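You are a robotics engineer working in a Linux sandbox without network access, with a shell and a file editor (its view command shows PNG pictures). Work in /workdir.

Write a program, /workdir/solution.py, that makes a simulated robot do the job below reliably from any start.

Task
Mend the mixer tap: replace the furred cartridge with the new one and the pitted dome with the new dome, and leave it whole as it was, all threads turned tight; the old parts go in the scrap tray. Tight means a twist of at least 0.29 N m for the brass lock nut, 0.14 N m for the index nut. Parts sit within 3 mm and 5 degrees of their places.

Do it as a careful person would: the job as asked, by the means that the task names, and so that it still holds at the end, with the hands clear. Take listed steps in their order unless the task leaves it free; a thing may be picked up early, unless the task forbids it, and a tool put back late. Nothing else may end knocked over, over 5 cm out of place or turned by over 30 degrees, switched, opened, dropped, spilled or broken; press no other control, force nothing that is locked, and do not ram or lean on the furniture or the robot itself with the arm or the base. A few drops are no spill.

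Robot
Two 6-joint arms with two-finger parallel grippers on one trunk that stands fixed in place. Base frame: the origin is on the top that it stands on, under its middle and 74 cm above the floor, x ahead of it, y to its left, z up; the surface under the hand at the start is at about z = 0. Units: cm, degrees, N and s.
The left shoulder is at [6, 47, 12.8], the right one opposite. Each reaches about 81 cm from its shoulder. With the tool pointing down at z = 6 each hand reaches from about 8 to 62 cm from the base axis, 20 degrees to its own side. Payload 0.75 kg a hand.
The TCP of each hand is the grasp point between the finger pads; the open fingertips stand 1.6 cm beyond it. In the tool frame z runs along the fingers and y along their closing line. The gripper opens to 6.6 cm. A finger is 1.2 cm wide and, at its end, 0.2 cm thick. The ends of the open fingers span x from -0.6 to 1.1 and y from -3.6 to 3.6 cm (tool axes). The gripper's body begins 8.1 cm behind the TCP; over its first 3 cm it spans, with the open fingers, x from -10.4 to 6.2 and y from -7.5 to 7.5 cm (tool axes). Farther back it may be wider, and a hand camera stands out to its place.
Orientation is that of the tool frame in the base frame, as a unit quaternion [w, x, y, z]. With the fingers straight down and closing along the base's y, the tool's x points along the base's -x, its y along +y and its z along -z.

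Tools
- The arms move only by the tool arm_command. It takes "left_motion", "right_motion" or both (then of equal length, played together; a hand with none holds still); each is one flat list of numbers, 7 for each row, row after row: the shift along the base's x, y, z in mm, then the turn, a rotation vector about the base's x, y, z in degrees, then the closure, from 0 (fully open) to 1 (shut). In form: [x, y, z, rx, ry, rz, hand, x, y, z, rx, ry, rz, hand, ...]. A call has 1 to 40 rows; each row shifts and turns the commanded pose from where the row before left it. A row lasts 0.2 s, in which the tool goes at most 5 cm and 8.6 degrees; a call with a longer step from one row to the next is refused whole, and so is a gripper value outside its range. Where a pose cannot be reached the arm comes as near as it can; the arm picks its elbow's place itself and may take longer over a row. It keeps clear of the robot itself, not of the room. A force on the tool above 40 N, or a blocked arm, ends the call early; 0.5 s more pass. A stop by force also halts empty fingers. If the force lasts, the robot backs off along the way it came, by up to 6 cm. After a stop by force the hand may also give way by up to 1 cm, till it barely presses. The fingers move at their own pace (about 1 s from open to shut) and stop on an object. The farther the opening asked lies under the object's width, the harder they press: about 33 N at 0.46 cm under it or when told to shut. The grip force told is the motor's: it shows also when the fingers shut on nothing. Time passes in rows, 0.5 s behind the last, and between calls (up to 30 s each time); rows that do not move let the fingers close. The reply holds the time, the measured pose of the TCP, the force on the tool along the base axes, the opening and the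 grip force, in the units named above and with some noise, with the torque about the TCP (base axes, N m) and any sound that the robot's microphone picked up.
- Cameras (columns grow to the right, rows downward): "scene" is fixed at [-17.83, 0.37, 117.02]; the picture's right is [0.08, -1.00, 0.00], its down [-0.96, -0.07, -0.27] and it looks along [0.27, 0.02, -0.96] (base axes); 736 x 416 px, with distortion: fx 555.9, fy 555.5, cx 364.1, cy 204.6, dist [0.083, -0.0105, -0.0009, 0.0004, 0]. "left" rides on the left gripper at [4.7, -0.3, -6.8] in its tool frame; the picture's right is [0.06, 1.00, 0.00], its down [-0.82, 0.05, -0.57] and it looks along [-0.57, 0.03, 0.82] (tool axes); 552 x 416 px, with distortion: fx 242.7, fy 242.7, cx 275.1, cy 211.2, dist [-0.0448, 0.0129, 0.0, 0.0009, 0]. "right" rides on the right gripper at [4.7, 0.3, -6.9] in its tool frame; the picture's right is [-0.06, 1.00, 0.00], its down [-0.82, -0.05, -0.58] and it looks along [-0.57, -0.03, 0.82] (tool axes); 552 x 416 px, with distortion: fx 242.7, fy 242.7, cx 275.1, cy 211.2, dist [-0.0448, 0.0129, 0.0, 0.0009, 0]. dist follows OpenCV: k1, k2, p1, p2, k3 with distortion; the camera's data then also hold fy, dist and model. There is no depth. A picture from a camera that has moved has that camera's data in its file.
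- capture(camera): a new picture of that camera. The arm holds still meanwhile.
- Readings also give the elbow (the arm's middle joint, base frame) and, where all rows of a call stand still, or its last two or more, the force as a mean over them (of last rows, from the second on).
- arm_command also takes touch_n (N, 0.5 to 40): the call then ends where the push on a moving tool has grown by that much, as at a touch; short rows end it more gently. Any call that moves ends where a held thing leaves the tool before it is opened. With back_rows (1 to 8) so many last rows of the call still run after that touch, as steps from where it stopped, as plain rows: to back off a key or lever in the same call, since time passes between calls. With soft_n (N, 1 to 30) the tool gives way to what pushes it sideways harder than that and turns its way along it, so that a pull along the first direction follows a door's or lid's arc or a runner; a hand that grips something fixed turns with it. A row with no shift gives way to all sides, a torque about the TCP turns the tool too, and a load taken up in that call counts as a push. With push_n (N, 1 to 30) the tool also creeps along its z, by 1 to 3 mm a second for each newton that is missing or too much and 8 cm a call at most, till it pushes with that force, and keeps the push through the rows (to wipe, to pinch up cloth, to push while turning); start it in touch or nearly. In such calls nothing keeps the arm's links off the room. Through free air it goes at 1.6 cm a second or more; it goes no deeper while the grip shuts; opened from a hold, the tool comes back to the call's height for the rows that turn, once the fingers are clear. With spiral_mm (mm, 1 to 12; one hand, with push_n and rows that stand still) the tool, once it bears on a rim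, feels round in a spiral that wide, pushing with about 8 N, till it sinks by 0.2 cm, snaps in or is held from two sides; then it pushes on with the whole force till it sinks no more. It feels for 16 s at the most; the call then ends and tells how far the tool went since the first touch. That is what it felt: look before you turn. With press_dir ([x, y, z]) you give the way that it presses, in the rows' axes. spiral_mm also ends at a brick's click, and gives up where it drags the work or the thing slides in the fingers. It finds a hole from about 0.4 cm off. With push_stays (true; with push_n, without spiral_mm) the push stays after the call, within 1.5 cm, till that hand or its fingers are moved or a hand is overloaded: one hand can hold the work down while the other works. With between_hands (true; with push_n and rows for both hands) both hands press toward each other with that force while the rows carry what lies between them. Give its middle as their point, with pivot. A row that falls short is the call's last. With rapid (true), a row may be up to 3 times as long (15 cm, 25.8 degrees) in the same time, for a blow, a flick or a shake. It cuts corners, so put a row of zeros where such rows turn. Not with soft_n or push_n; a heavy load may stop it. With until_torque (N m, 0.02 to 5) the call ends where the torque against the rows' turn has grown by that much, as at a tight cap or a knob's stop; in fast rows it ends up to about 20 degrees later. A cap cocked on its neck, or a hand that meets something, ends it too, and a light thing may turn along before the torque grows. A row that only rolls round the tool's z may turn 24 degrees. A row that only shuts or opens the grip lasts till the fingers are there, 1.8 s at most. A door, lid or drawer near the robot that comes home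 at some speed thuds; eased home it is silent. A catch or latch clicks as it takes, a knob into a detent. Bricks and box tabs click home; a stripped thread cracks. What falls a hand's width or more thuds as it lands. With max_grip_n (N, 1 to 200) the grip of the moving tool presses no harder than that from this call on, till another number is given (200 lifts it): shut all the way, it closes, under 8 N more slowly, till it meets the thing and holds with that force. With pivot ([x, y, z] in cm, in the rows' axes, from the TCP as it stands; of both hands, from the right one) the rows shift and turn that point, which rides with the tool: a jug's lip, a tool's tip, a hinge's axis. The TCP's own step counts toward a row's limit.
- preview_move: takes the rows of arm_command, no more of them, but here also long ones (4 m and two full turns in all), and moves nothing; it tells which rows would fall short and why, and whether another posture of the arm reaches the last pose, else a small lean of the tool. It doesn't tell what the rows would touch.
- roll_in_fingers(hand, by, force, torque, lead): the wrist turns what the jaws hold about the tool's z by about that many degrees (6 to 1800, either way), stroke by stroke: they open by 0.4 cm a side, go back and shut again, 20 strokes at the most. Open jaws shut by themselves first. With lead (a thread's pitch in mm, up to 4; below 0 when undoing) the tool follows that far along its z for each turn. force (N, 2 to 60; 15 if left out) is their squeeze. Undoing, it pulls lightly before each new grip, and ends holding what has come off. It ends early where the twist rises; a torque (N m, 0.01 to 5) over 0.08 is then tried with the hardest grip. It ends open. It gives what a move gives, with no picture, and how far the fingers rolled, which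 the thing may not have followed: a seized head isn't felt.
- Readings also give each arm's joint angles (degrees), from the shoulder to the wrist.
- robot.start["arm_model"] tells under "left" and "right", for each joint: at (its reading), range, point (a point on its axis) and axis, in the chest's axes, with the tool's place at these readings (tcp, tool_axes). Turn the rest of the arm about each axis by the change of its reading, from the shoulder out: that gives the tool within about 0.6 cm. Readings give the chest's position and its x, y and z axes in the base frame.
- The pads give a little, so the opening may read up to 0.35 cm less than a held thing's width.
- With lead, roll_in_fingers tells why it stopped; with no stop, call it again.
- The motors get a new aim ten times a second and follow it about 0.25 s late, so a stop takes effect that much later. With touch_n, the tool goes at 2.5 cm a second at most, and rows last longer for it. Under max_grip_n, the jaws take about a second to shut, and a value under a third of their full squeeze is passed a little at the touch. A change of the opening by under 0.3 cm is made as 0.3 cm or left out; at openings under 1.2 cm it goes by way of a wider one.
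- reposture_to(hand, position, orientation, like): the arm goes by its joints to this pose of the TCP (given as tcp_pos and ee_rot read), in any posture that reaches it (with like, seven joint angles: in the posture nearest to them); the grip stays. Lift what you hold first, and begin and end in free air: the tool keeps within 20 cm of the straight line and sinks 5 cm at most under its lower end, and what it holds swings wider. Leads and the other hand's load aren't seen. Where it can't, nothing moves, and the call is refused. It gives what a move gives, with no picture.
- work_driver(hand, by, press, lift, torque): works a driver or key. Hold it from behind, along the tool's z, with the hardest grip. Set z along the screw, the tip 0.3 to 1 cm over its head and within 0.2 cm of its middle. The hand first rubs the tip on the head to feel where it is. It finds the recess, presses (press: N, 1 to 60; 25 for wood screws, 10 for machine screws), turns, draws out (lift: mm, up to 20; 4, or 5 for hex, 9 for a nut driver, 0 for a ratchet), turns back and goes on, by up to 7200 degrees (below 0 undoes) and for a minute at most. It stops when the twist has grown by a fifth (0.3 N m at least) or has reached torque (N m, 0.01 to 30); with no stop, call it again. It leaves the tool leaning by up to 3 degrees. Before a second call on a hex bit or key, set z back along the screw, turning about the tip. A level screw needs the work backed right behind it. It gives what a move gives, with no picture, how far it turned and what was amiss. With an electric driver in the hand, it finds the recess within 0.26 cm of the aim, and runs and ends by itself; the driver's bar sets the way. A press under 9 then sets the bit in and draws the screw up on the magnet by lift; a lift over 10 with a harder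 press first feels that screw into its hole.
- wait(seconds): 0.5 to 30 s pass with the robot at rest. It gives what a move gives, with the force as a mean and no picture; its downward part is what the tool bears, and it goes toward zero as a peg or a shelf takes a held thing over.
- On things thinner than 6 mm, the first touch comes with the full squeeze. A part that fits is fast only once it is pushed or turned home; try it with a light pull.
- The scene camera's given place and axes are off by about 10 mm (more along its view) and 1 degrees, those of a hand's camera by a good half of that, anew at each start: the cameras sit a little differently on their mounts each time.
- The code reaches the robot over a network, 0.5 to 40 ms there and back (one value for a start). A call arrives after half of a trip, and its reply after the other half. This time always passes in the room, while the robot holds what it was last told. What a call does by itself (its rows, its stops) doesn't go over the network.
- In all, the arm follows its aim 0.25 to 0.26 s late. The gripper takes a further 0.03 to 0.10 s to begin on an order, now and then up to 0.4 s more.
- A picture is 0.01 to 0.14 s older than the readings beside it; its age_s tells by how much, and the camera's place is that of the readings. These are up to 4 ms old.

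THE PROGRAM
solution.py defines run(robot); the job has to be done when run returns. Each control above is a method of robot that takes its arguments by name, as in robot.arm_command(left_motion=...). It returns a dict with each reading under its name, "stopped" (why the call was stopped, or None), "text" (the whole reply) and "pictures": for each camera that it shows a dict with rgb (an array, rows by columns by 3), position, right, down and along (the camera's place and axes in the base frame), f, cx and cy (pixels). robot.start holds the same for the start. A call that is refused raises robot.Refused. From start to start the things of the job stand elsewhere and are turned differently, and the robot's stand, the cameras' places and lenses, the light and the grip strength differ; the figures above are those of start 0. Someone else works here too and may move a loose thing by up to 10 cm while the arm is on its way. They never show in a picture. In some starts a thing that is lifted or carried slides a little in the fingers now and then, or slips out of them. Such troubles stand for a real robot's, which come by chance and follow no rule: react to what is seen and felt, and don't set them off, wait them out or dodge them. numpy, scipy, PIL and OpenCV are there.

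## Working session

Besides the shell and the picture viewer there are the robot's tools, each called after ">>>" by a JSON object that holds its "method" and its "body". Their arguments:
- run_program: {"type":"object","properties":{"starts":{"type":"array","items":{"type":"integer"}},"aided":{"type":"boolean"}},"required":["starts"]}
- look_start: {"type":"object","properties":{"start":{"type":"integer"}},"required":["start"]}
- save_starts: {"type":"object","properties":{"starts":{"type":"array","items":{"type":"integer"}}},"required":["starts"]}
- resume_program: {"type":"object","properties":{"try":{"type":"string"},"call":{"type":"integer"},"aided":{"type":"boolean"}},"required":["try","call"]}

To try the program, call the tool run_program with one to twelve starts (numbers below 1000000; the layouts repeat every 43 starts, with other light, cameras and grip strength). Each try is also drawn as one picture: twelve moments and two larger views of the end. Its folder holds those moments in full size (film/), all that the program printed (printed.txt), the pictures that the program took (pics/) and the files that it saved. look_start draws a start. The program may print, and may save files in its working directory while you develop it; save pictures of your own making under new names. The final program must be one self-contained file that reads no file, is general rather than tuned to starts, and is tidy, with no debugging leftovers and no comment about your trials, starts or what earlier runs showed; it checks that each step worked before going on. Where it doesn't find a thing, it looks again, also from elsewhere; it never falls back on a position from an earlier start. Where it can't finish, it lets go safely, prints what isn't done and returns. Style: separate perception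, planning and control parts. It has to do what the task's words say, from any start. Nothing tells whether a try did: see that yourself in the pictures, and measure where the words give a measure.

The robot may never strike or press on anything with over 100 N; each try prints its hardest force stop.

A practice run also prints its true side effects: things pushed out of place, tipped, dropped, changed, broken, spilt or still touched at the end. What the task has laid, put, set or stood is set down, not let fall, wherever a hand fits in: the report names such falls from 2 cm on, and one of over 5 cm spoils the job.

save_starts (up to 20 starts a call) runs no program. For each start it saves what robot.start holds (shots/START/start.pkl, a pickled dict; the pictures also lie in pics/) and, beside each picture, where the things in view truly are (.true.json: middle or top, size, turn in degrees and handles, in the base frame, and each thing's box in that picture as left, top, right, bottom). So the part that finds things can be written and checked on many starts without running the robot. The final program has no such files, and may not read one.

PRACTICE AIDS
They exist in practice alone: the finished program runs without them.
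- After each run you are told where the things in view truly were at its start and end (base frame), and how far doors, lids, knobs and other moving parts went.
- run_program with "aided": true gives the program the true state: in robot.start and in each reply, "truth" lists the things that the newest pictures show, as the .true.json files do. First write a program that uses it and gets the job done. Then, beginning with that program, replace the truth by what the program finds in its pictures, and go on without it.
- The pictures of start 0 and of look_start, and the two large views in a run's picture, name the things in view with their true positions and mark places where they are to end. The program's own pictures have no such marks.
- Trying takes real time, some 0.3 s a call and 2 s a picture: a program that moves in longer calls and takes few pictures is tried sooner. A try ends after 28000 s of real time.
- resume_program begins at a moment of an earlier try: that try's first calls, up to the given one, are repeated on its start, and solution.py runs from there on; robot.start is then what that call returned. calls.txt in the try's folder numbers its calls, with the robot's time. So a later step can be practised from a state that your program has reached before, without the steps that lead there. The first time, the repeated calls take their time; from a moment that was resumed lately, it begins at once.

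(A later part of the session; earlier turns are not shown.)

```bash
cd /workdir/dev && cat p5_job.py
```

```text
# ======================================================================================
# The job
# ======================================================================================


class Job:
    TRIES = 5

    def __init__(self, robot):
        self.robot, self.bench = robot, Bench()
        self.right, self.left = Hand(robot, "right", self.bench), Hand(robot, "left", self.bench)
        self.hand = self.right

    def steps(self):
        return [("finding the tap", self.survey),
                ("taking off the index nut", lambda: self.remove(INDEX_NUT)),
                ("taking off the lever", lambda: self.remove(LEVER)),
                ("scrapping the pitted dome", lambda: self.discard(OLD_DOME)),
                ("taking off the lock nut", lambda: self.remove(LOCK_NUT)),
                ("scrapping the furred cartridge", lambda: self.discard(OLD_CARTRIDGE)),
                ("fitting the new cartridge", lambda: self.install(NEW_CARTRIDGE)),
                ("tightening the lock nut", lambda: self.install(LOCK_NUT)),
                ("fitting the new dome", lambda: self.install(NEW_DOME)),
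                ("fitting the lever", lambda: self.install(LEVER)),
                ("tightening the index nut", lambda: self.install(INDEX_NUT)),
                ("checking the scrap tray", self.check_scrap)]

    # --- finding things ---

    def survey(self):
        bench, hand = self.bench, self.right
        if abs(self.left.pose.p[1]) < 38:
            self.left.retreat()
        hand.wake()
        views = []
        for pose in survey_poses(hand.model):
            hand.glide(pose)
            views.append(hand.look())
        middle = standing((28, 0, OLD_DOME.seat))
        domes = [seen for view in views for seen in find(view, OLD_DOME.shape, middle, 24.0, 3.0, count=3)]
        for dome in sorted(domes, key=lambda seen: -seen.score)[:4]:
            close_views = hand.calibrate(standing(at_height(dome.pose.p, 0)), 20.0, INDEX_NUT.shape, INDEX_NUT.seat)
            if close_views:
                break
        else:
            raise Trouble("the tap is not to be seen")
        views += close_views
        self.square_up(views)
        bench.tap = hand.calibration.tap_pose()
        lever = spin(close_views, LEVER.shape, standing(at_height(hand.tap, LEVER.seat)))
        lever = refine(close_views, LEVER.shape, lever, lever, [0.05, 0.05, 0.1, 0, 0, 5])
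        bench.lever_heading = heading(lever.R[:, 0])
        for view in views:
            bench.note(view)
        bench.tray = find_tray(views, hand.chain.shoulder + [20, 17, 0], 32.0)
        for part in (NEW_CARTRIDGE, NEW_DOME):
            seen = max((seen for view in views for seen in self.candidates(view, part)), key=lambda seen: seen.score, default=None)
            if seen:
                bench.loose[part] = seen.pose
            else:
                self.locate(part)

    def square_up(self, views):
        """Turn the calibrated frame so that the foot of the robot's mast lies where it belongs."""
        hand = self.right
        for view in views:
            view.camera = hand.model.camera(view.joints)
        feet = [seen.pose.p for view in views for seen in find(view, MAST_FOOT, standing(MAST_PLACE), 4.0, 0.2, count=1)
                if seen.score > 0.2]
        if feet:
            foot = np.median(feet, 0)
            hand.calibration.swing(heading(MAST_PLACE - hand.chain.shoulder) - heading(foot - hand.chain.shoulder))
        for view in views:
            view.camera = hand.model.camera(view.joints)

    def candidates(self, view, part, near=None, reach=45.0):
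        """Sightings of a loose part that don't coincide with anything else that is known."""
        others = cKDTree(self.bench.things(without=part)[:, :2])
        near = standing(self.bench.ground(self.bench.tap.p + [0, -15, 0] if near is None else near))
        return [seen for seen in find(view, part.shape, near, reach, 0.2)
                if seen.score > Hand.SURE and others.query(seen.pose.p[:2])[0] > 0.5 * part.shape.radius]

    def wider_views(self):
        hand = self.hand
        for pose in survey_poses(hand.model):
            hand.go(pose)
            yield hand.look()
        for turned, side in itertools.product((0, 70, -70), range(0, 360, 90)):
            yield hand.look_at(self.bench.tap.p + level(side + 45) * 13, turned)
        picture = self.robot.capture(camera="scene")["pictures"]["scene"]
        yield View(picture["rgb"], Lens(picture), given_pose(picture))

    def confirm(self, part, near, reach):
        for turned in (0, 70, -70):
            view = self.hand.look_at(near, turned)
            for seen in self.candidates(view, part, near, reach) if view else ():
                return seen.pose
        return None

    def seek_standing(self, part, last):
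        """The pose of a part that stands near `last` or anywhere else; or None."""
        place = self.confirm(part, last.p, 14.0) if last else None
        for view in filter(None, self.wider_views()) if place is None else ():
            for seen in self.candidates(view, part)[:2]:
                place = self.confirm(part, seen.pose.p, 4.0)
                if place:
                    return place
        return place

    def seek_fallen(self, part, last):
        """The pose of a round part that has come to rest, any way up, where the top used to be vacant; or None."""
        if part is LEVER:
            return None
        bench, shape = self.bench, part.shape
        near = bench.ground(last.to_world(UP * shape.height / 2) if last else bench.tap.p)
        views, tried = self.hand.look_round(near, (0, 70, -70)), []
        for more in ((), filter(None, self.wider_views())):
            views += more
            spots = find_covered(views, bench.vacant(part, self.hand.chain.shoulder), shape.radius) if views else []
            for spot in sorted(map(bench.ground, spots), key=lambda spot: np.linalg.norm(spot - near))[:6]:
                if any(np.linalg.norm(spot - other) < 1.5 for other in tried):
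                    continue
                tried.append(spot)
                close = self.hand.look_round(spot, (-100, 0, 100), shape.height + 6.0)
                place = find_fallen(close, shape, spot) if len(close) > 1 else None
                if place:
                    return place
        return None

    def locate(self, part):
        """Where the loose part is now."""
        last = self.bench.loose.get(part)
        searches = [self.seek_standing, self.seek_fallen]
        for seek in reversed(searches) if part in self.bench.fallen else searches:
            place = seek(part, last)
            if place:
                self.bench.loose[part] = place
                return place
        raise Trouble(f"the {part.name} is not to be seen")

    def locate_tray(self):
        """Find the tray anew; what stands in it has moved with it."""
        bench, last = self.bench, self.bench.tray
        inside = [part for part, pose in bench.loose.items() if bench.in_tray(pose.p)]
        views = self.hand.look_round(last.p, (30, -30)) if last else []
        tray = find_tray(views, last.p, 20.0) if views else None
        wider = filter(None, self.wider_views())
        while tray is None:
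            views.append(next(wider, None))
            if views[-1] is None:
                raise Trouble("the scrap tray is not to be seen")
            tray = find_tray(views, self.right.chain.shoulder + [20, 17, 0], 36.0)
        bench.tray = tray
        for part in inside:
            bench.loose[part] = bench.loose[part].shifted(tray.p - last.p)

    # --- moving parts ---

    def use(self, hand):
        """Work with this hand from now on, the other one out of its way."""
        if hand is not self.hand:
            self.hand.retreat()
            self.hand = hand
        if not hand.calibrated:
            hand.wake()
            top = self.bench.mounted[-1] if self.bench.mounted else None
            if not hand.calibrate(self.bench.tap, 0.3, top.shape if top else TAP_BODY, top.seat if top else 0.0):
                raise Trouble(f"the {hand.side} hand doesn't find the tap")

    def plan_pick(self, hand, part, place):
        """The best grasp of a loose part with which this hand can also bring it to the tap."""
        outward = heading(self.bench.tap.p - hand.chain.shoulder)
        at_tap = at_height(self.bench.tap.p + level(outward) * (2.5 if hand is self.left else 0.0), self.bench.top + part.grip)
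        pitches = [pitch for pitch in (0, 10, -10, 20, -20, 30, -30, 40)
                   if hand.model.joints_for(hand_pose(at_tap, outward + (150 if pitch < 0 else 0), pitch)) is not None]
        yaws = np.arange(0, 360, 15)
        if part is LEVER:
            yaws = heading(place.R[:, 0]) + np.array([0, 25, -25, 155, -155])
        poses = [hand_pose(place.p + UP * part.grip, yaw, pitch) for yaw in yaws for pitch in pitches]
        return choose_grasp(hand.model, self.bench.obstacles(part), poses, part.opening, self.bench.top + 1.0)

    def stand_up(self, part):
        """Find the loose part and, if it has fallen over, tip it up by quarter turns; returns its pose."""
        hand = self.hand
        for _ in range(self.TRIES):
            place = self.locate(part)
            if not leans(place):
                return place
            obstacles = self.bench.obstacles(part)
            grasp = (fallen_grasp(hand.model, obstacles, part, place, TIPPING)
                     or fallen_grasp(hand.model, obstacles, part, place, MOVING))
            if grasp is None:
                break
            hand.grip(part, place, grasp.pose)
            hand.carry(part)
            self.park()
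        raise Trouble(f"the {part.name} has fallen over and can't be stood up")

    def pick(self, part):
        """Find the loose part and take it, with the right hand unless the left has much more room."""
        self.use(self.right)
        place = self.stand_up(part)
        hand, grasp = self.right, self.plan_pick(self.right, part, place)
        if grasp is None or grasp.room < 1.0:
            other = self.plan_pick(self.left, part, place)
            if other and (grasp is None or other.room > grasp.room + 0.7):
                hand = self.left
        self.use(hand)
        if hand is self.left:
            place = self.locate(part)
            grasp = self.plan_pick(hand, part, place)
        if grasp is None or grasp.room < 0:
            raise Trouble(f"the fingers can't get at the {part.name}")
        hand.grip(part, place, grasp.pose)
        hand.carry(part)

    def detach(self, part):
        """Take the topmost part off the tap; returns False if it isn't there."""
        self.use(self.right)
        hand = self.hand
        yaw = hand.outward
        if part in THREADS:
            yaw = hand.stroke_yaw(-1)
        elif part is LEVER:
            yaw = self.bench.lever_heading + (180 if abs(wrap(self.bench.lever_heading - yaw)) > 150 else 0)
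        place = hand.grip_on_tap(part, yaw)
        if place is None:
            self.bench.take_off(part)
            self.bench.lose(part, hand.tap)
            return False
        if part in THREADS and not leans(place):
            hand.unscrew(part)
        elif not hand.rises(max(1.5, TAP_BODY.height + 0.3 - hand.foot[2]), 30.0):
            raise Trouble(f"the {part.name} doesn't come off")
        hand.carry(part)
        return True

    def fetch(self, part):
        if not (part in self.bench.mounted and self.detach(part)):
            self.pick(part)

    def plan_put(self, spot, turned=None, least_room=-np.inf):
        """The roomiest pose of the held part on `spot`, with this heading if one is given; or None.

        A part that can't be brought upright yet is laid so that it can be tipped up next."""
        hand, part, obstacles = self.hand, self.hand.part, self.bench.obstacles()
        places = resting_poses(part, hand.hold, spot, range(0, 360, 15) if turned is None else [turned])
        poses = [hand.placing(place) for place in places
                 if not leans(place) or fallen_grasp(hand.model, obstacles, part, place, TIPPING)]
        grasp = choose_grasp(hand.model, obstacles, poses, min(MAX_OPENING, part.width + 1.2), 3.5)
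        return grasp.pose @ hand.hold if grasp and grasp.room > least_room else None

    def park(self):
        """Set the held part down on a bare spot."""
        hand, part, bench = self.hand, self.hand.part, self.bench
        for _ in range(2 * self.TRIES):
            spot = bench.parking_spot(part, hand.chain.shoulder)
            if spot is None:
                break
            bench.taken_spots.append(spot.p)
            place = self.plan_put(spot.p, heading(spot.R[:, 0]) if part is LEVER else None, least_room=0.3)
            view = hand.look_at(spot.p) if place else None
            if view and spot_is_bare(view, part.shape, spot):
                hand.set_down(place)
                bench.taken_spots.pop()
                return
        raise Trouble(f"there is no room to put the {part.name} down")

    def scrap(self):
        """Set the held part down in the scrap tray."""
        bench, part = self.bench, self.hand.part
        self.locate_tray()
        place = self.plan_put(bench.tray_spot(part))
        if place is None:
            raise Trouble(f"the hand can't bring the {part.name} into the tray")
        self.hand.set_down(place)
        if not bench.in_tray(bench.loose[part].p, 0.7 * part.shape.radius):
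            raise Trouble(f"the {part.name} is not in the tray")

    def scrapped(self, part):
        """Whether the part is seen in the scrap tray."""
        if part in self.bench.mounted:
            return False
        self.use(self.right)
        self.locate_tray()
        return self.bench.in_tray(self.locate(part).to_world(UP * part.shape.height / 2))

    def mount(self, part):
        """Bring the held part onto the tap and make it fast."""
        hand, bench = self.hand, self.bench
        self.right.heard, self.left.heard = [], []
        place = self.plan_put(at_height(hand.tap, part.seat), bench.lever_heading if part is LEVER else None)
        if place is None or leans(place):
            raise Trouble(f"the hand can't bring the {part.name} onto the tap")
        hand.lower_onto_tap(place.R)
        bench.put_on(part, hand.foot[2])
        hand.release(part.opening)
        if part in THREADS:
            self.tighten(part)
        seated = self.sits(part)
        if part in PUSHES and not seated:
            self.use(self.right)
            self.hand.push_home(part)
            seated = self.sits(part)
        if not seated:
            raise Trouble(f"the {part.name} doesn't sit in its place")

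    def tighten(self, part):
        """Grip the nut that rests on its thread squarely, and screw it on."""
        self.hand.rise_from(part)
        self.use(self.right)
        place = self.hand.grip_on_tap(part, self.hand.stroke_yaw(1))
        if place is None or leans(place) or place.p[2] > FITTINGS[part].deep + 0.3:
            raise Trouble(f"the {part.name} doesn't rest on its thread")
        twist = self.hand.screw_on(part)
        self.bench.proud = 0.0
        print(f"The {part.name} is tightened to about {twist:.2f} N m.")

    def sits(self, part):
        """Whether the part that has just been fitted is seen in its place; the lever must have snapped in, too."""
        hand, bench = self.hand, self.bench
        hand.rise_from(part)
        seen = hand.see_on_tap(part)
        if seen is None or leans(seen):
            raise Trouble(f"the {part.name} doesn't stand upright on the tap")
        rise = seen.p[2] - part.seat
        bench.proud = rise if rise > 0.28 else 0.0
        if part is LEVER and abs(wrap(heading(seen.R[:, 0]) - bench.lever_heading)) > 3.0:
            raise Trouble("the lever doesn't point the way it did")
        return not bench.proud and (part is not LEVER or "snap" in hand.heard)

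    # --- steps, each tried again after a mishap ---

    def remove(self, part):
        self.persist(part, self.park)

    def discard(self, part):
        self.persist(part, self.scrap, done=self.scrapped)

    def install(self, part):
        self.persist(part, lambda: self.mount(part))

    def check_scrap(self):
        for part in (OLD_DOME, OLD_CARTRIDGE):
            self.discard(part)

    def persist(self, part, finish, done=None):
        """Unless it is `done` with, take the part from wherever it is and `finish` with it."""
        for attempt in range(1, self.TRIES + 1):
            try:
                if attempt > 1:
                    self.free_hand()
                if not (done and done(part)):
                    self.fetch(part)
                    finish()
                return
            except Trouble as trouble:
                self.note_loss(part)
                if attempt == self.TRIES:
                    raise
                print(f"{str(trouble).capitalize()}; trying again.")

    def note_loss(self, part):
        """A part that has left the fingers is sought below them: on the tap, if that is there."""
        hand, bench = self.hand, self.bench
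        if hand.part and not hand.held:
            if np.linalg.norm((hand.foot - hand.tap)[:2]) < 3:
                bench.put_on(hand.part, hand.foot[2])
            else:
                bench.lose(hand.part, hand.foot)
            hand.part = None
        if part in bench.mounted:
            bench.proud = Bench.MOST_PROUD

    def free_hand(self):
        """Put down what the hand holds, or let go of what it grips, and rise."""
        hand = self.hand
        if hand.part:
            self.park()
        else:
            hand.let_go()
        above = Pose(at_height(hand.pose.p, max(hand.pose.p[2], hand.carry_height)), hand.pose.R)
        hand.go(hand.model.reaching(above) or above)

    def stand_clear(self):
        for move in (self.free_hand, self.hand.let_go, self.hand.retreat):
            try:
                move()
            except Trouble as trouble:
                print(f"In bringing the hand clear: {trouble}.")


def run(robot):
    job = Job(robot)
    steps = job.steps()
    try:
        while steps:
            steps[0][1]()
            steps.pop(0)
    except (Trouble, robot.Refused) as trouble:
        print(f"Stopped: {trouble}. Not done: {', '.join(name for name, _ in steps)}.")
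    job.stand_clear()
    if not steps:
        print("The tap is mended.")
```

```bash
cd /workdir/dev && cat x_dev.py; cat G L M pv.py pz.py rl.py
```

```text
# ---- development harness: logging only ----
import pickle,time,traceback,os,resource
np.set_printoptions(precision=2, suppress=True, linewidth=220)
LOGF=None; META=[]; DEV=dict(n=0,truth=None,job=None,depth=0,pic=0,t=0)
def log(*a):
    global LOGF
    if LOGF is None: LOGF=open('log.txt','w')
    print('%4d'%DEV['n']+' '*DEV['depth'],*a,file=LOGF); LOGF.flush()
class Spy:
    def __init__(s,robot): s.robot=robot; s.start=robot.start; s.Refused=robot.Refused
    def __getattr__(s,name):
        def f(**kw):
            DEV['n']+=1; r=getattr(s.robot,name)(**kw)
            if name=='capture': DEV['truth']=r.get('truth'); DEV['pic']+=1; return r
            extra=[l for l in r['text'].split('\n') if l and not l.startswith(('t:','left_','right_','chest','right joints allow','left joints allow','stops so far','taken'))]
            if extra: log('TEXT',name,extra)
            DEV['t']=r['t']
            return r
        return f
def fmt(x):
    if isinstance(x,Part): return x.name
    if isinstance(x,Shape): return next((p.name for p in ALLP if p.shape is x),'shape')
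    if isinstance(x,Pose): return '%s/%.0f'%(x.p,heading(x.R[:,0])) if x.R[2,2]>0.5 else '%s/side%.0f'%(x.p,heading(x.R[:,2])) if x.R[2,2]>-0.3 else '%s/y%.0f/t%.0f'%(x.p,yaw_of(x),np.degrees(np.arccos(min(1,-x.R[2,2]))))
    if isinstance(x,Sighting): return '%s s%.2f'%(fmt(x.pose),x.score)
    if isinstance(x,Grasp): return '%s room %.1f'%(fmt(x.pose),x.room)
    if isinstance(x,float): return '%.2f'%x
    if isinstance(x,np.ndarray): return str(x) if x.size<=6 and x.ndim==1 else '.'
    if isinstance(x,(list,tuple)): return '['+', '.join(fmt(v) for v in x[:3])+']'
    if isinstance(x,(View,Hand,Job,ArmModel)) or callable(x): return getattr(x,'side','') or '.'
    return str(x)
ALLP=[INDEX_NUT,LEVER,LOCK_NUT,OLD_DOME,NEW_DOME,OLD_CARTRIDGE,NEW_CARTRIDGE]
def truth_of(part):
    for t in DEV['truth'] or []:
        if part.name in t['name'] and 'centre' in t:
            c=np.array([*t['centre'][:2],t['foot_top_z'][0]],float)
            if part is LEVER: c-=level(t['yaw']+270)*3.45
            return c,t['yaw']+270,t['tilt']
def traced(cls,name,enter=False,after=None):
    f=getattr(cls,name)
    def g(*a,**k):
        if enter: log('>',name,*map(fmt,a[1:])); DEV['depth']+=1
        try: r=f(*a,**k)
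        except Trouble as e:
            if not getattr(e,'told',0): e.told=1; log('!! TROUBLE in',name,e,'p',DEV['job'].hand.pose.p,'w',DEV['job'].hand.width)
            raise
        finally: DEV['depth']-=enter
        if not enter: log(name,*map(fmt,a[1:]),'->',fmt(r),*(after(a,r) if after else ()))
        return r
    setattr(cls,name,g)
for n in('survey','remove','discard','stand_up','seek_fallen','seek_standing','install','pick','detach','park','scrap','mount','locate','locate_tray','free_hand','sits','check_scrap'): traced(Job,n,True)
for n in('plan_pick','plan_put'): traced(Job,n)
for n in('grip','grip_on_tap','set_down','unscrew','screw_on','lower_onto_tap','push_home','calibrate'): traced(Hand,n,True)
def vs(h,part,pose):
    t=truth_of(part)
    if not t or pose is None: return ()
    T=DEV.get('tap'); return ('TRUE',t[0],'tilt',t[2],'err',pose.p-t[0]-(h.tap-T if T is not None else 0))
traced(Hand,'measure',after=lambda a,r:vs(a[0],a[1],r))
traced(Hand,'inspect',after=lambda a,r:(a[0].part.name,'hold',a[0].hold.p,'pitch %.1f'%upright_pitch(a[0].hold),'s%.2f'%DEV['held'].score,*vs(a[0],a[0].part,a[0].pose@a[0].hold)))
traced(Hand,'slide',after=lambda a,r:('p',a[0].pose.p,'F',a[0].force))
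traced(Hand,'close'); traced(Hand,'see_on_tap',after=lambda a,r:('s%.2f'%DEV['ontap'].score,*vs(a[0],a[1],r))); traced(Hand,'_tighten',after=lambda a,r:('z %.2f'%a[0].pose.p[2],np.array(DEV.pop('tw',[])[-22:])))
traced(Calibration,'fit_fingers'); traced(Calibration,'swing')
traced(Calibration,'fit_tap',after=lambda a,r:([len(m[1]) for m in a[0].marks],'q',a[0].quality(),a[0].model.errors,a[0].tap))
_roll=Hand.roll
def roll(s,a,**k):
    r=_roll(s,a,**k)
    if 0<a<50: DEV.setdefault('tw',[]).append(s.twist)
    return r
Hand.roll=roll
_settle=Hand.settle
def settle(s,g,point=(0,0,0),**k):
    r=_settle(s,g,point,**k)
    if not r: log('settle failed',s.error(g,point))
    return r
Hand.settle=settle
_find,_held,_ontap=find,find_held,find_on_tap
def find_on_tap(view,shape,seat,rise):
    r=DEV['ontap']=_ontap(view,shape,seat,rise); META.append(dict(kind='ontap',pic=view.pic,shape=fmt(shape),near=tuple(seat),reach=rise,cam=tuple(view.camera),res=[(tuple(r.pose),r.score)])); return r
_read=Arm._read
def read(s,r):
    _read(s,r)
    if hasattr(s,'aim'):
        st=[f.name for f in traceback.extract_stack() if f.name not in('g','read','_call','_send','_follow','f','<lambda>')][-4:]
        DEV.setdefault('cf',open('steps.txt','w')) if 'cf' not in DEV else 0
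        print(DEV['n'],s.side[0],'/'.join(st),s.pose.p,'j6 %.0f'%s.q[5],'F',s.force,'tw %.2f w %.2f'%(s.twist,s.width),'lag',s.aim-s.q,file=DEV['cf'],flush=True)
Arm._read=read
def find(view,shape,near,reach,*a,**k):
    r=_find(view,shape,near,reach,*a,**k); META.append(dict(kind='find',pic=view.pic,shape=fmt(shape),near=tuple(near),reach=reach,cam=tuple(view.camera),res=[(tuple(x.pose),x.score) for x in r]))
    if DEV['job'].bench.tap and 'locate' in ''.join(x.name for x in traceback.extract_stack()) or reach in(3.,2.): log('   find',view.pic,fmt(shape),fmt(r))
    return r
def find_held(view,shape,exp):
    r=DEV['held']=_held(view,shape,exp); META.append(dict(kind='held',pic=view.pic,shape=fmt(shape),near=tuple(exp),cam=tuple(view.camera),res=[(tuple(r.pose),r.score)])); return r
_vinit=View.__init__
def vinit(s,rgb,lens,camera,covered=(),joints=None):
    _vinit(s,rgb,lens,camera,covered,joints); s.pic=DEV['pic']; h=DEV['job'].hand
    META.append(dict(kind='view',pic=s.pic,lens=lens.__dict__,cam=tuple(camera),covered=covered,q=joints,side=h.side,w=h.width,tool=tuple(h.pose),errors=h.model.errors.copy(),truth=DEV['truth'],tap=h.tap))
View.__init__=vinit
_survey=Job.survey
def survey(s):
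    T={t['name']:t for t in s.robot.start.get('truth',[])}
    _survey(s); b=s.bench
    if 'index nut' in T: DEV['tap']=at_height(T['index nut']['centre'],0)
    log('TAP',fmt(b.tap),'true',DEV.get('tap'),'lever %.1f'%b.lever_heading,'tray',fmt(b.tray),T.get('scrap tray',{}).get('centre'),[(p.name,v.p,T.get(p.name,{}).get('centre')) for p,v in b.loose.items()])
    im=np.zeros((*b.bare.shape,3),np.uint8); im[b.seen]=90; im[b.bare]=(90,160,210); im[b.white&~b.bare]=255; im=cv2.resize(im,None,fx=5,fy=5,interpolation=0)
    for P,col in((b.clutter(),None),(b.things(),(0,160,0))):
        for x,y,z in P[np.argsort(P[:,2])]: cv2.circle(im,(int((y+72.5)*5),int((x+14.5)*5)),1,col or ((0,0,255) if z>5 else (255,0,0)),-1)
    cv2.imwrite('map.png',im[::-1,::-1])
Job.survey=survey
_jinit=Job.__init__
def jinit(s,robot): _jinit(s,robot); DEV['job']=s
Job.__init__=jinit
_steps=Job.steps
Job.steps=lambda s:_steps(s)[:globals().get('NSTEPS',99)]
_run=run
def run(robot):
    t0=time.time(); c0=time.process_time()
    try: _run(Spy(robot))
    except Exception: log(traceback.format_exc()); raise
    finally:
        log('END t',DEV['t'],'real %.0f cpu %.0f mem %.0f'%(time.time()-t0,time.process_time()-c0,resource.getrusage(resource.RUSAGE_SELF).ru_maxrss/1024))
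        h=DEV['job'].right; pickle.dump(dict(meta=META,errors=h.model.errors,tap=h.tap,start={k:v for k,v in robot.start.items()}),open('meta.pkl','wb'))
_lean=find_leaning
def find_leaning(views,shape,seat,rise):
    r=_lean(views,shape,seat,rise); a=r.pose.R[:,2]; part=next(p for p in ALLP if p.shape is shape)
    log('find_leaning',[v.pic for v in views],fmt(r),'tilt %.0f dir %.0f'%(np.degrees(np.arccos(a[2])),heading(a)),'mid',r.pose.to_world(UP*shape.height/2),[(t['centre'],t['tilt']) for t in DEV['truth'] or [] if part.name in t['name']]); return r
_carry=Hand.carry
def carry(s,part):
    done=DEV.setdefault('dropped',set())
    if part.name in globals().get('DROP',()) and part not in done and part in s.bench.mounted:
        done.add(part); rng=np.random.default_rng(int(os.getcwd().split('start')[-1])*100+ALLP.index(part))
        lo,hi={INDEX_NUT:(1.2,3.2),LEVER:(2,4),OLD_DOME:(3,4.8),LOCK_NUT:(3,4.8),OLD_CARTRIDGE:(3.6,5.2)}[part]
        z=part.seat+rng.uniform(lo,hi); off=level(rng.uniform(0,360))*rng.uniform(0.05,0.15 if part is INDEX_NUT else 0.25)
        s.part=part; s.bench.take_off(part)
        goal=s.pose.shifted(at_height(s.tap+off,z)-s.foot); goal=s.model.reaching(goal)
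        s.glide(goal,0.6); s.settle(goal); log('DROP',part.name,'foot',s.foot-s.tap)
        s.open(min(6.6,part.width+1.0)); s.rest(4); raise Trouble('test drop')
    return _carry(s,part)
Hand.carry=carry
_lower=Hand.lower_onto_tap
def lower(s,turned):
    part=s.part; done=DEV.setdefault('dropped2',set())
    if part.name in globals().get('DROP2',()) and part not in done:
        done.add(part); rng=np.random.default_rng(int(os.getcwd().split('start')[-1])*100+50+ALLP.index(part))
        z=FITTINGS[part].entry+rng.uniform(0.2,1.3); off=level(rng.uniform(0,360))*rng.uniform(0.05,0.15 if part is INDEX_NUT else 0.25)
        above=s.placing(Pose(at_height(s.tap,max(FITTINGS[part].entry,s.bench.top)+1.3),turned)); s.go(s.model.reaching(above) or above); s.inspect()
        goal=s.placing(Pose(at_height(s.tap+off,z),turned)); goal=s.model.reaching(goal)
        s.settle(goal,s.hold.p); log('DROP',part.name,'foot',s.foot-s.tap)
        s.open(min(6.6,part.width+1.0)); s.rest(4); raise Trouble('test drop')
    return _lower(s,turned)
Hand.lower_onto_tap=lower

def tmid(part): return [(t['centre'],t['tilt']) for t in DEV['truth'] or [] if part.name in t['name']]
_bf=best_fit
def best_fit(views,shape,poses,shifts,spread):
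    r=_bf(views,shape,poses,shifts,spread); DEV.setdefault('bf',[]).append(r)
    for v in views: META.append(dict(kind='fit',pic=v.pic,shape=fmt(shape),cam=tuple(v.camera),res=[(tuple(r.pose),r.score)]))
    return r
_ff=find_fallen
def find_fallen(views,shape,spot):
    DEV['bf']=[]; t=time.process_time(); out=_ff(views,shape,spot); r=next((s for s in DEV['bf'] if s.pose is out),max(DEV['bf'],key=lambda s:s.score)); part=next(p for p in ALLP if p.shape is shape)
    del META[-3*len(views):]
    for v in views: META.append(dict(kind='fallen',pic=v.pic,shape=fmt(shape),cam=tuple(v.camera),spot=spot,pics=[w.pic for w in views],res=[(tuple(r.pose),r.score)]))
    log('find_fallen',[v.pic for v in views],spot,fmt(r),'all',['%.2f'%s.score for s in DEV['bf']],'mid',r.pose.to_world(UP*shape.height/2),tmid(part),'%.0fs'%(time.process_time()-t),'OK' if out else 'NO'); return out
_fc=find_covered
def find_covered(views,vacant,height):
    r=_fc(views,vacant,height); META.append(dict(kind='covered',pic=-1,pics=[v.pic for v in views],vacant=vacant,height=height,res=[])); log('find_covered',[v.pic for v in views],[tuple(np.round(p[:2],1).tolist()) for p in r]); return r
_fg=fallen_grasp
def fallen_grasp(model,obstacles,part,place,pitches):
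    r=_fg(model,obstacles,part,place,pitches)
    if 'plan_put' not in ''.join(x.name for x in traceback.extract_stack()): log('fallen_grasp',pitches,fmt(r))
    return r
def spill(job):
    """FALL={name:(tilt,height)}: let the part topple onto a bare spot, once."""
    h=job.hand; part=h.part; done=DEV.setdefault('fell',set())
    if part.name not in globals().get('FALL',{}) or part in done: return
    done.add(part); tilt,z=FALL[part.name]; rng=np.random.default_rng(int(os.getcwd().split('start')[-1])*100+70+ALLP.index(part))
    spot=job.bench.parking_spot(part,h.chain.shoulder).p
    for k in range(400):
        goal=hand_pose(spot+UP*(z+part.grip+k//100),rng.uniform(0,360),upright_pitch(h.hold)+tilt-k//100*6); q=h.model.joints_for(goal)
        if q is not None and abs(q[5])<160 and clearance(h.model,q,6.6,job.bench.obstacles())>1.5 and route(h.model,h.q,goal,h.carry_height,h.width,job.bench.obstacles()): break
    else: log('no spill pose'); return
    h.go(goal); log('SPILL',part.name,h.foot); h.open(min(6.6,part.width+1.4)); h.rest(8); raise Trouble('test drop')
for n in('park','scrap','mount'):
    def wrapn(f):
        def g(s,*a): spill(s); return f(s,*a)
        return g
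    setattr(Job,n,wrapn(getattr(Job,n)))
#!/bin/bash
# G n pattern : grep the last n logs
for d in $(ls -d /workdir/runs/* | tail -$1); do echo "== $(basename $d)"; grep -E "$2" $d/log.txt | cut -c1-${3:-260}; done
#!/bin/bash
d=$(ls -d /workdir/runs/* | tail -1); echo $d; cat $d/log.txt
#!/bin/bash
cd /workdir; python3 dev/mont.py view/b.png ${2:-4} ${3:-0.85} $(ls $(ls -d runs/* | tail -1)/pics/*_right.png | tail -${1:-8})
# pv.py run:pic,pic ... : pictures with the fitted outlines
from rl import *
import sys
ims=[]
for a in sys.argv[1:]:
    r,ns=a.split(':'); R=Run(r)
    for n in map(int,ns.split(',')):
        im=R.rgb(n)
        if n in R.vm:
          for m in R.meta:
            if m['pic']==n and m['kind']!='view' and m['res'] and m['shape'] in BYNAME:
                v=R.view(n,m['cam']); p=Pose(*m['res'][0][0]); sh=BYNAME[m['shape']].shape
                for x in drawn(v,sh,p)[1]:
                    if 0<=x[0]<im.shape[1]-1 and 0<=x[1]<im.shape[0]-1: im[int(round(x[1])),int(round(x[0]))]=(0,255,0)
                cv2.putText(im,'%s %s %.2f'%(m['kind'],m['shape'],m['res'][0][1]),(5,32),0,0.5,(255,255,0),1)
        im=cv2.resize(im[...,::-1].copy(),(552,416)); cv2.putText(im,r+' %d'%n,(5,15),0,0.5,(0,255,255),1); ims.append(im)
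while len(ims)%3: ims.append(ims[0]*0)
cv2.imwrite('/workdir/dev/view/b.png',np.vstack([np.hstack(ims[i:i+3]) for i in range(0,len(ims),3)]))
# pz.py run:pic,pic ... : zoomed pictures with the fitted outlines (last fit of each picture)
from rl import *
import sys
ims=[]
for a in sys.argv[1:]:
    r,ns=a.split(':'); R=Run(r)
    for n in map(int,ns.split(',')):
        ms=[m for m in R.meta if m['pic']==n and m['kind']!='view' and m['res'] and m['shape'] in BYNAME]
        if not ms: continue
        m=ms[-1]; v=R.view(n,m['cam']); p=Pose(*m['res'][0][0]); sh=BYNAME[m['shape']].shape
        im=overlay(v,sh,p,300)[...,::-1].copy()
        cv2.putText(im,'%s %d %s %.2f e%.2f'%(r[3:],n,m['kind'],judge(v,sh,p),edge_match(v,*drawn(v,sh,p)[1:])),(3,12),0,0.42,(0,255,255),1); ims.append(im)
while len(ims)%5: ims.append(ims[0]*0)
cv2.imwrite('/workdir/dev/view/b.png',np.vstack([np.hstack(ims[i:i+5]) for i in range(0,len(ims),5)]))
from see import *
exec(open('/workdir/dev/p2_plan.py').read())
BYNAME={p.name:p for p in PARTS.values()}
class Run:
    def __init__(s,tag):
        s.dir=sorted(glob.glob(f'/workdir/runs/{tag}*'))[-1]; d=pickle.load(open(s.dir+'/meta.pkl','rb')); s.__dict__.update(d)
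        fs=[f for f in glob.glob(s.dir+'/pics/*.png') if not f.split('/')[-1].startswith('000')]
        s.files=[None]+sorted(fs,key=lambda f:int(f.split('/')[-1].split('_')[0]))
        s.vm={m['pic']:m for m in s.meta if m['kind']=='view'}
        s.model=ArmModel(s.start,'right'); s.model.errors=s.errors
    def rgb(s,k): return cv2.imread(s.files[k])[...,::-1].copy()
    def view(s,k,cam=None):
        m=s.vm[k]; c=Pose(*cam) if cam is not None else (s.model.camera(m['q']) if m['side']=='right' and m['q'] is not None else Pose(*m['cam']))
        v=View(s.rgb(k),mk(Lens,m['lens']),c,m['covered'],m['q']); v.pic=k; return v
```

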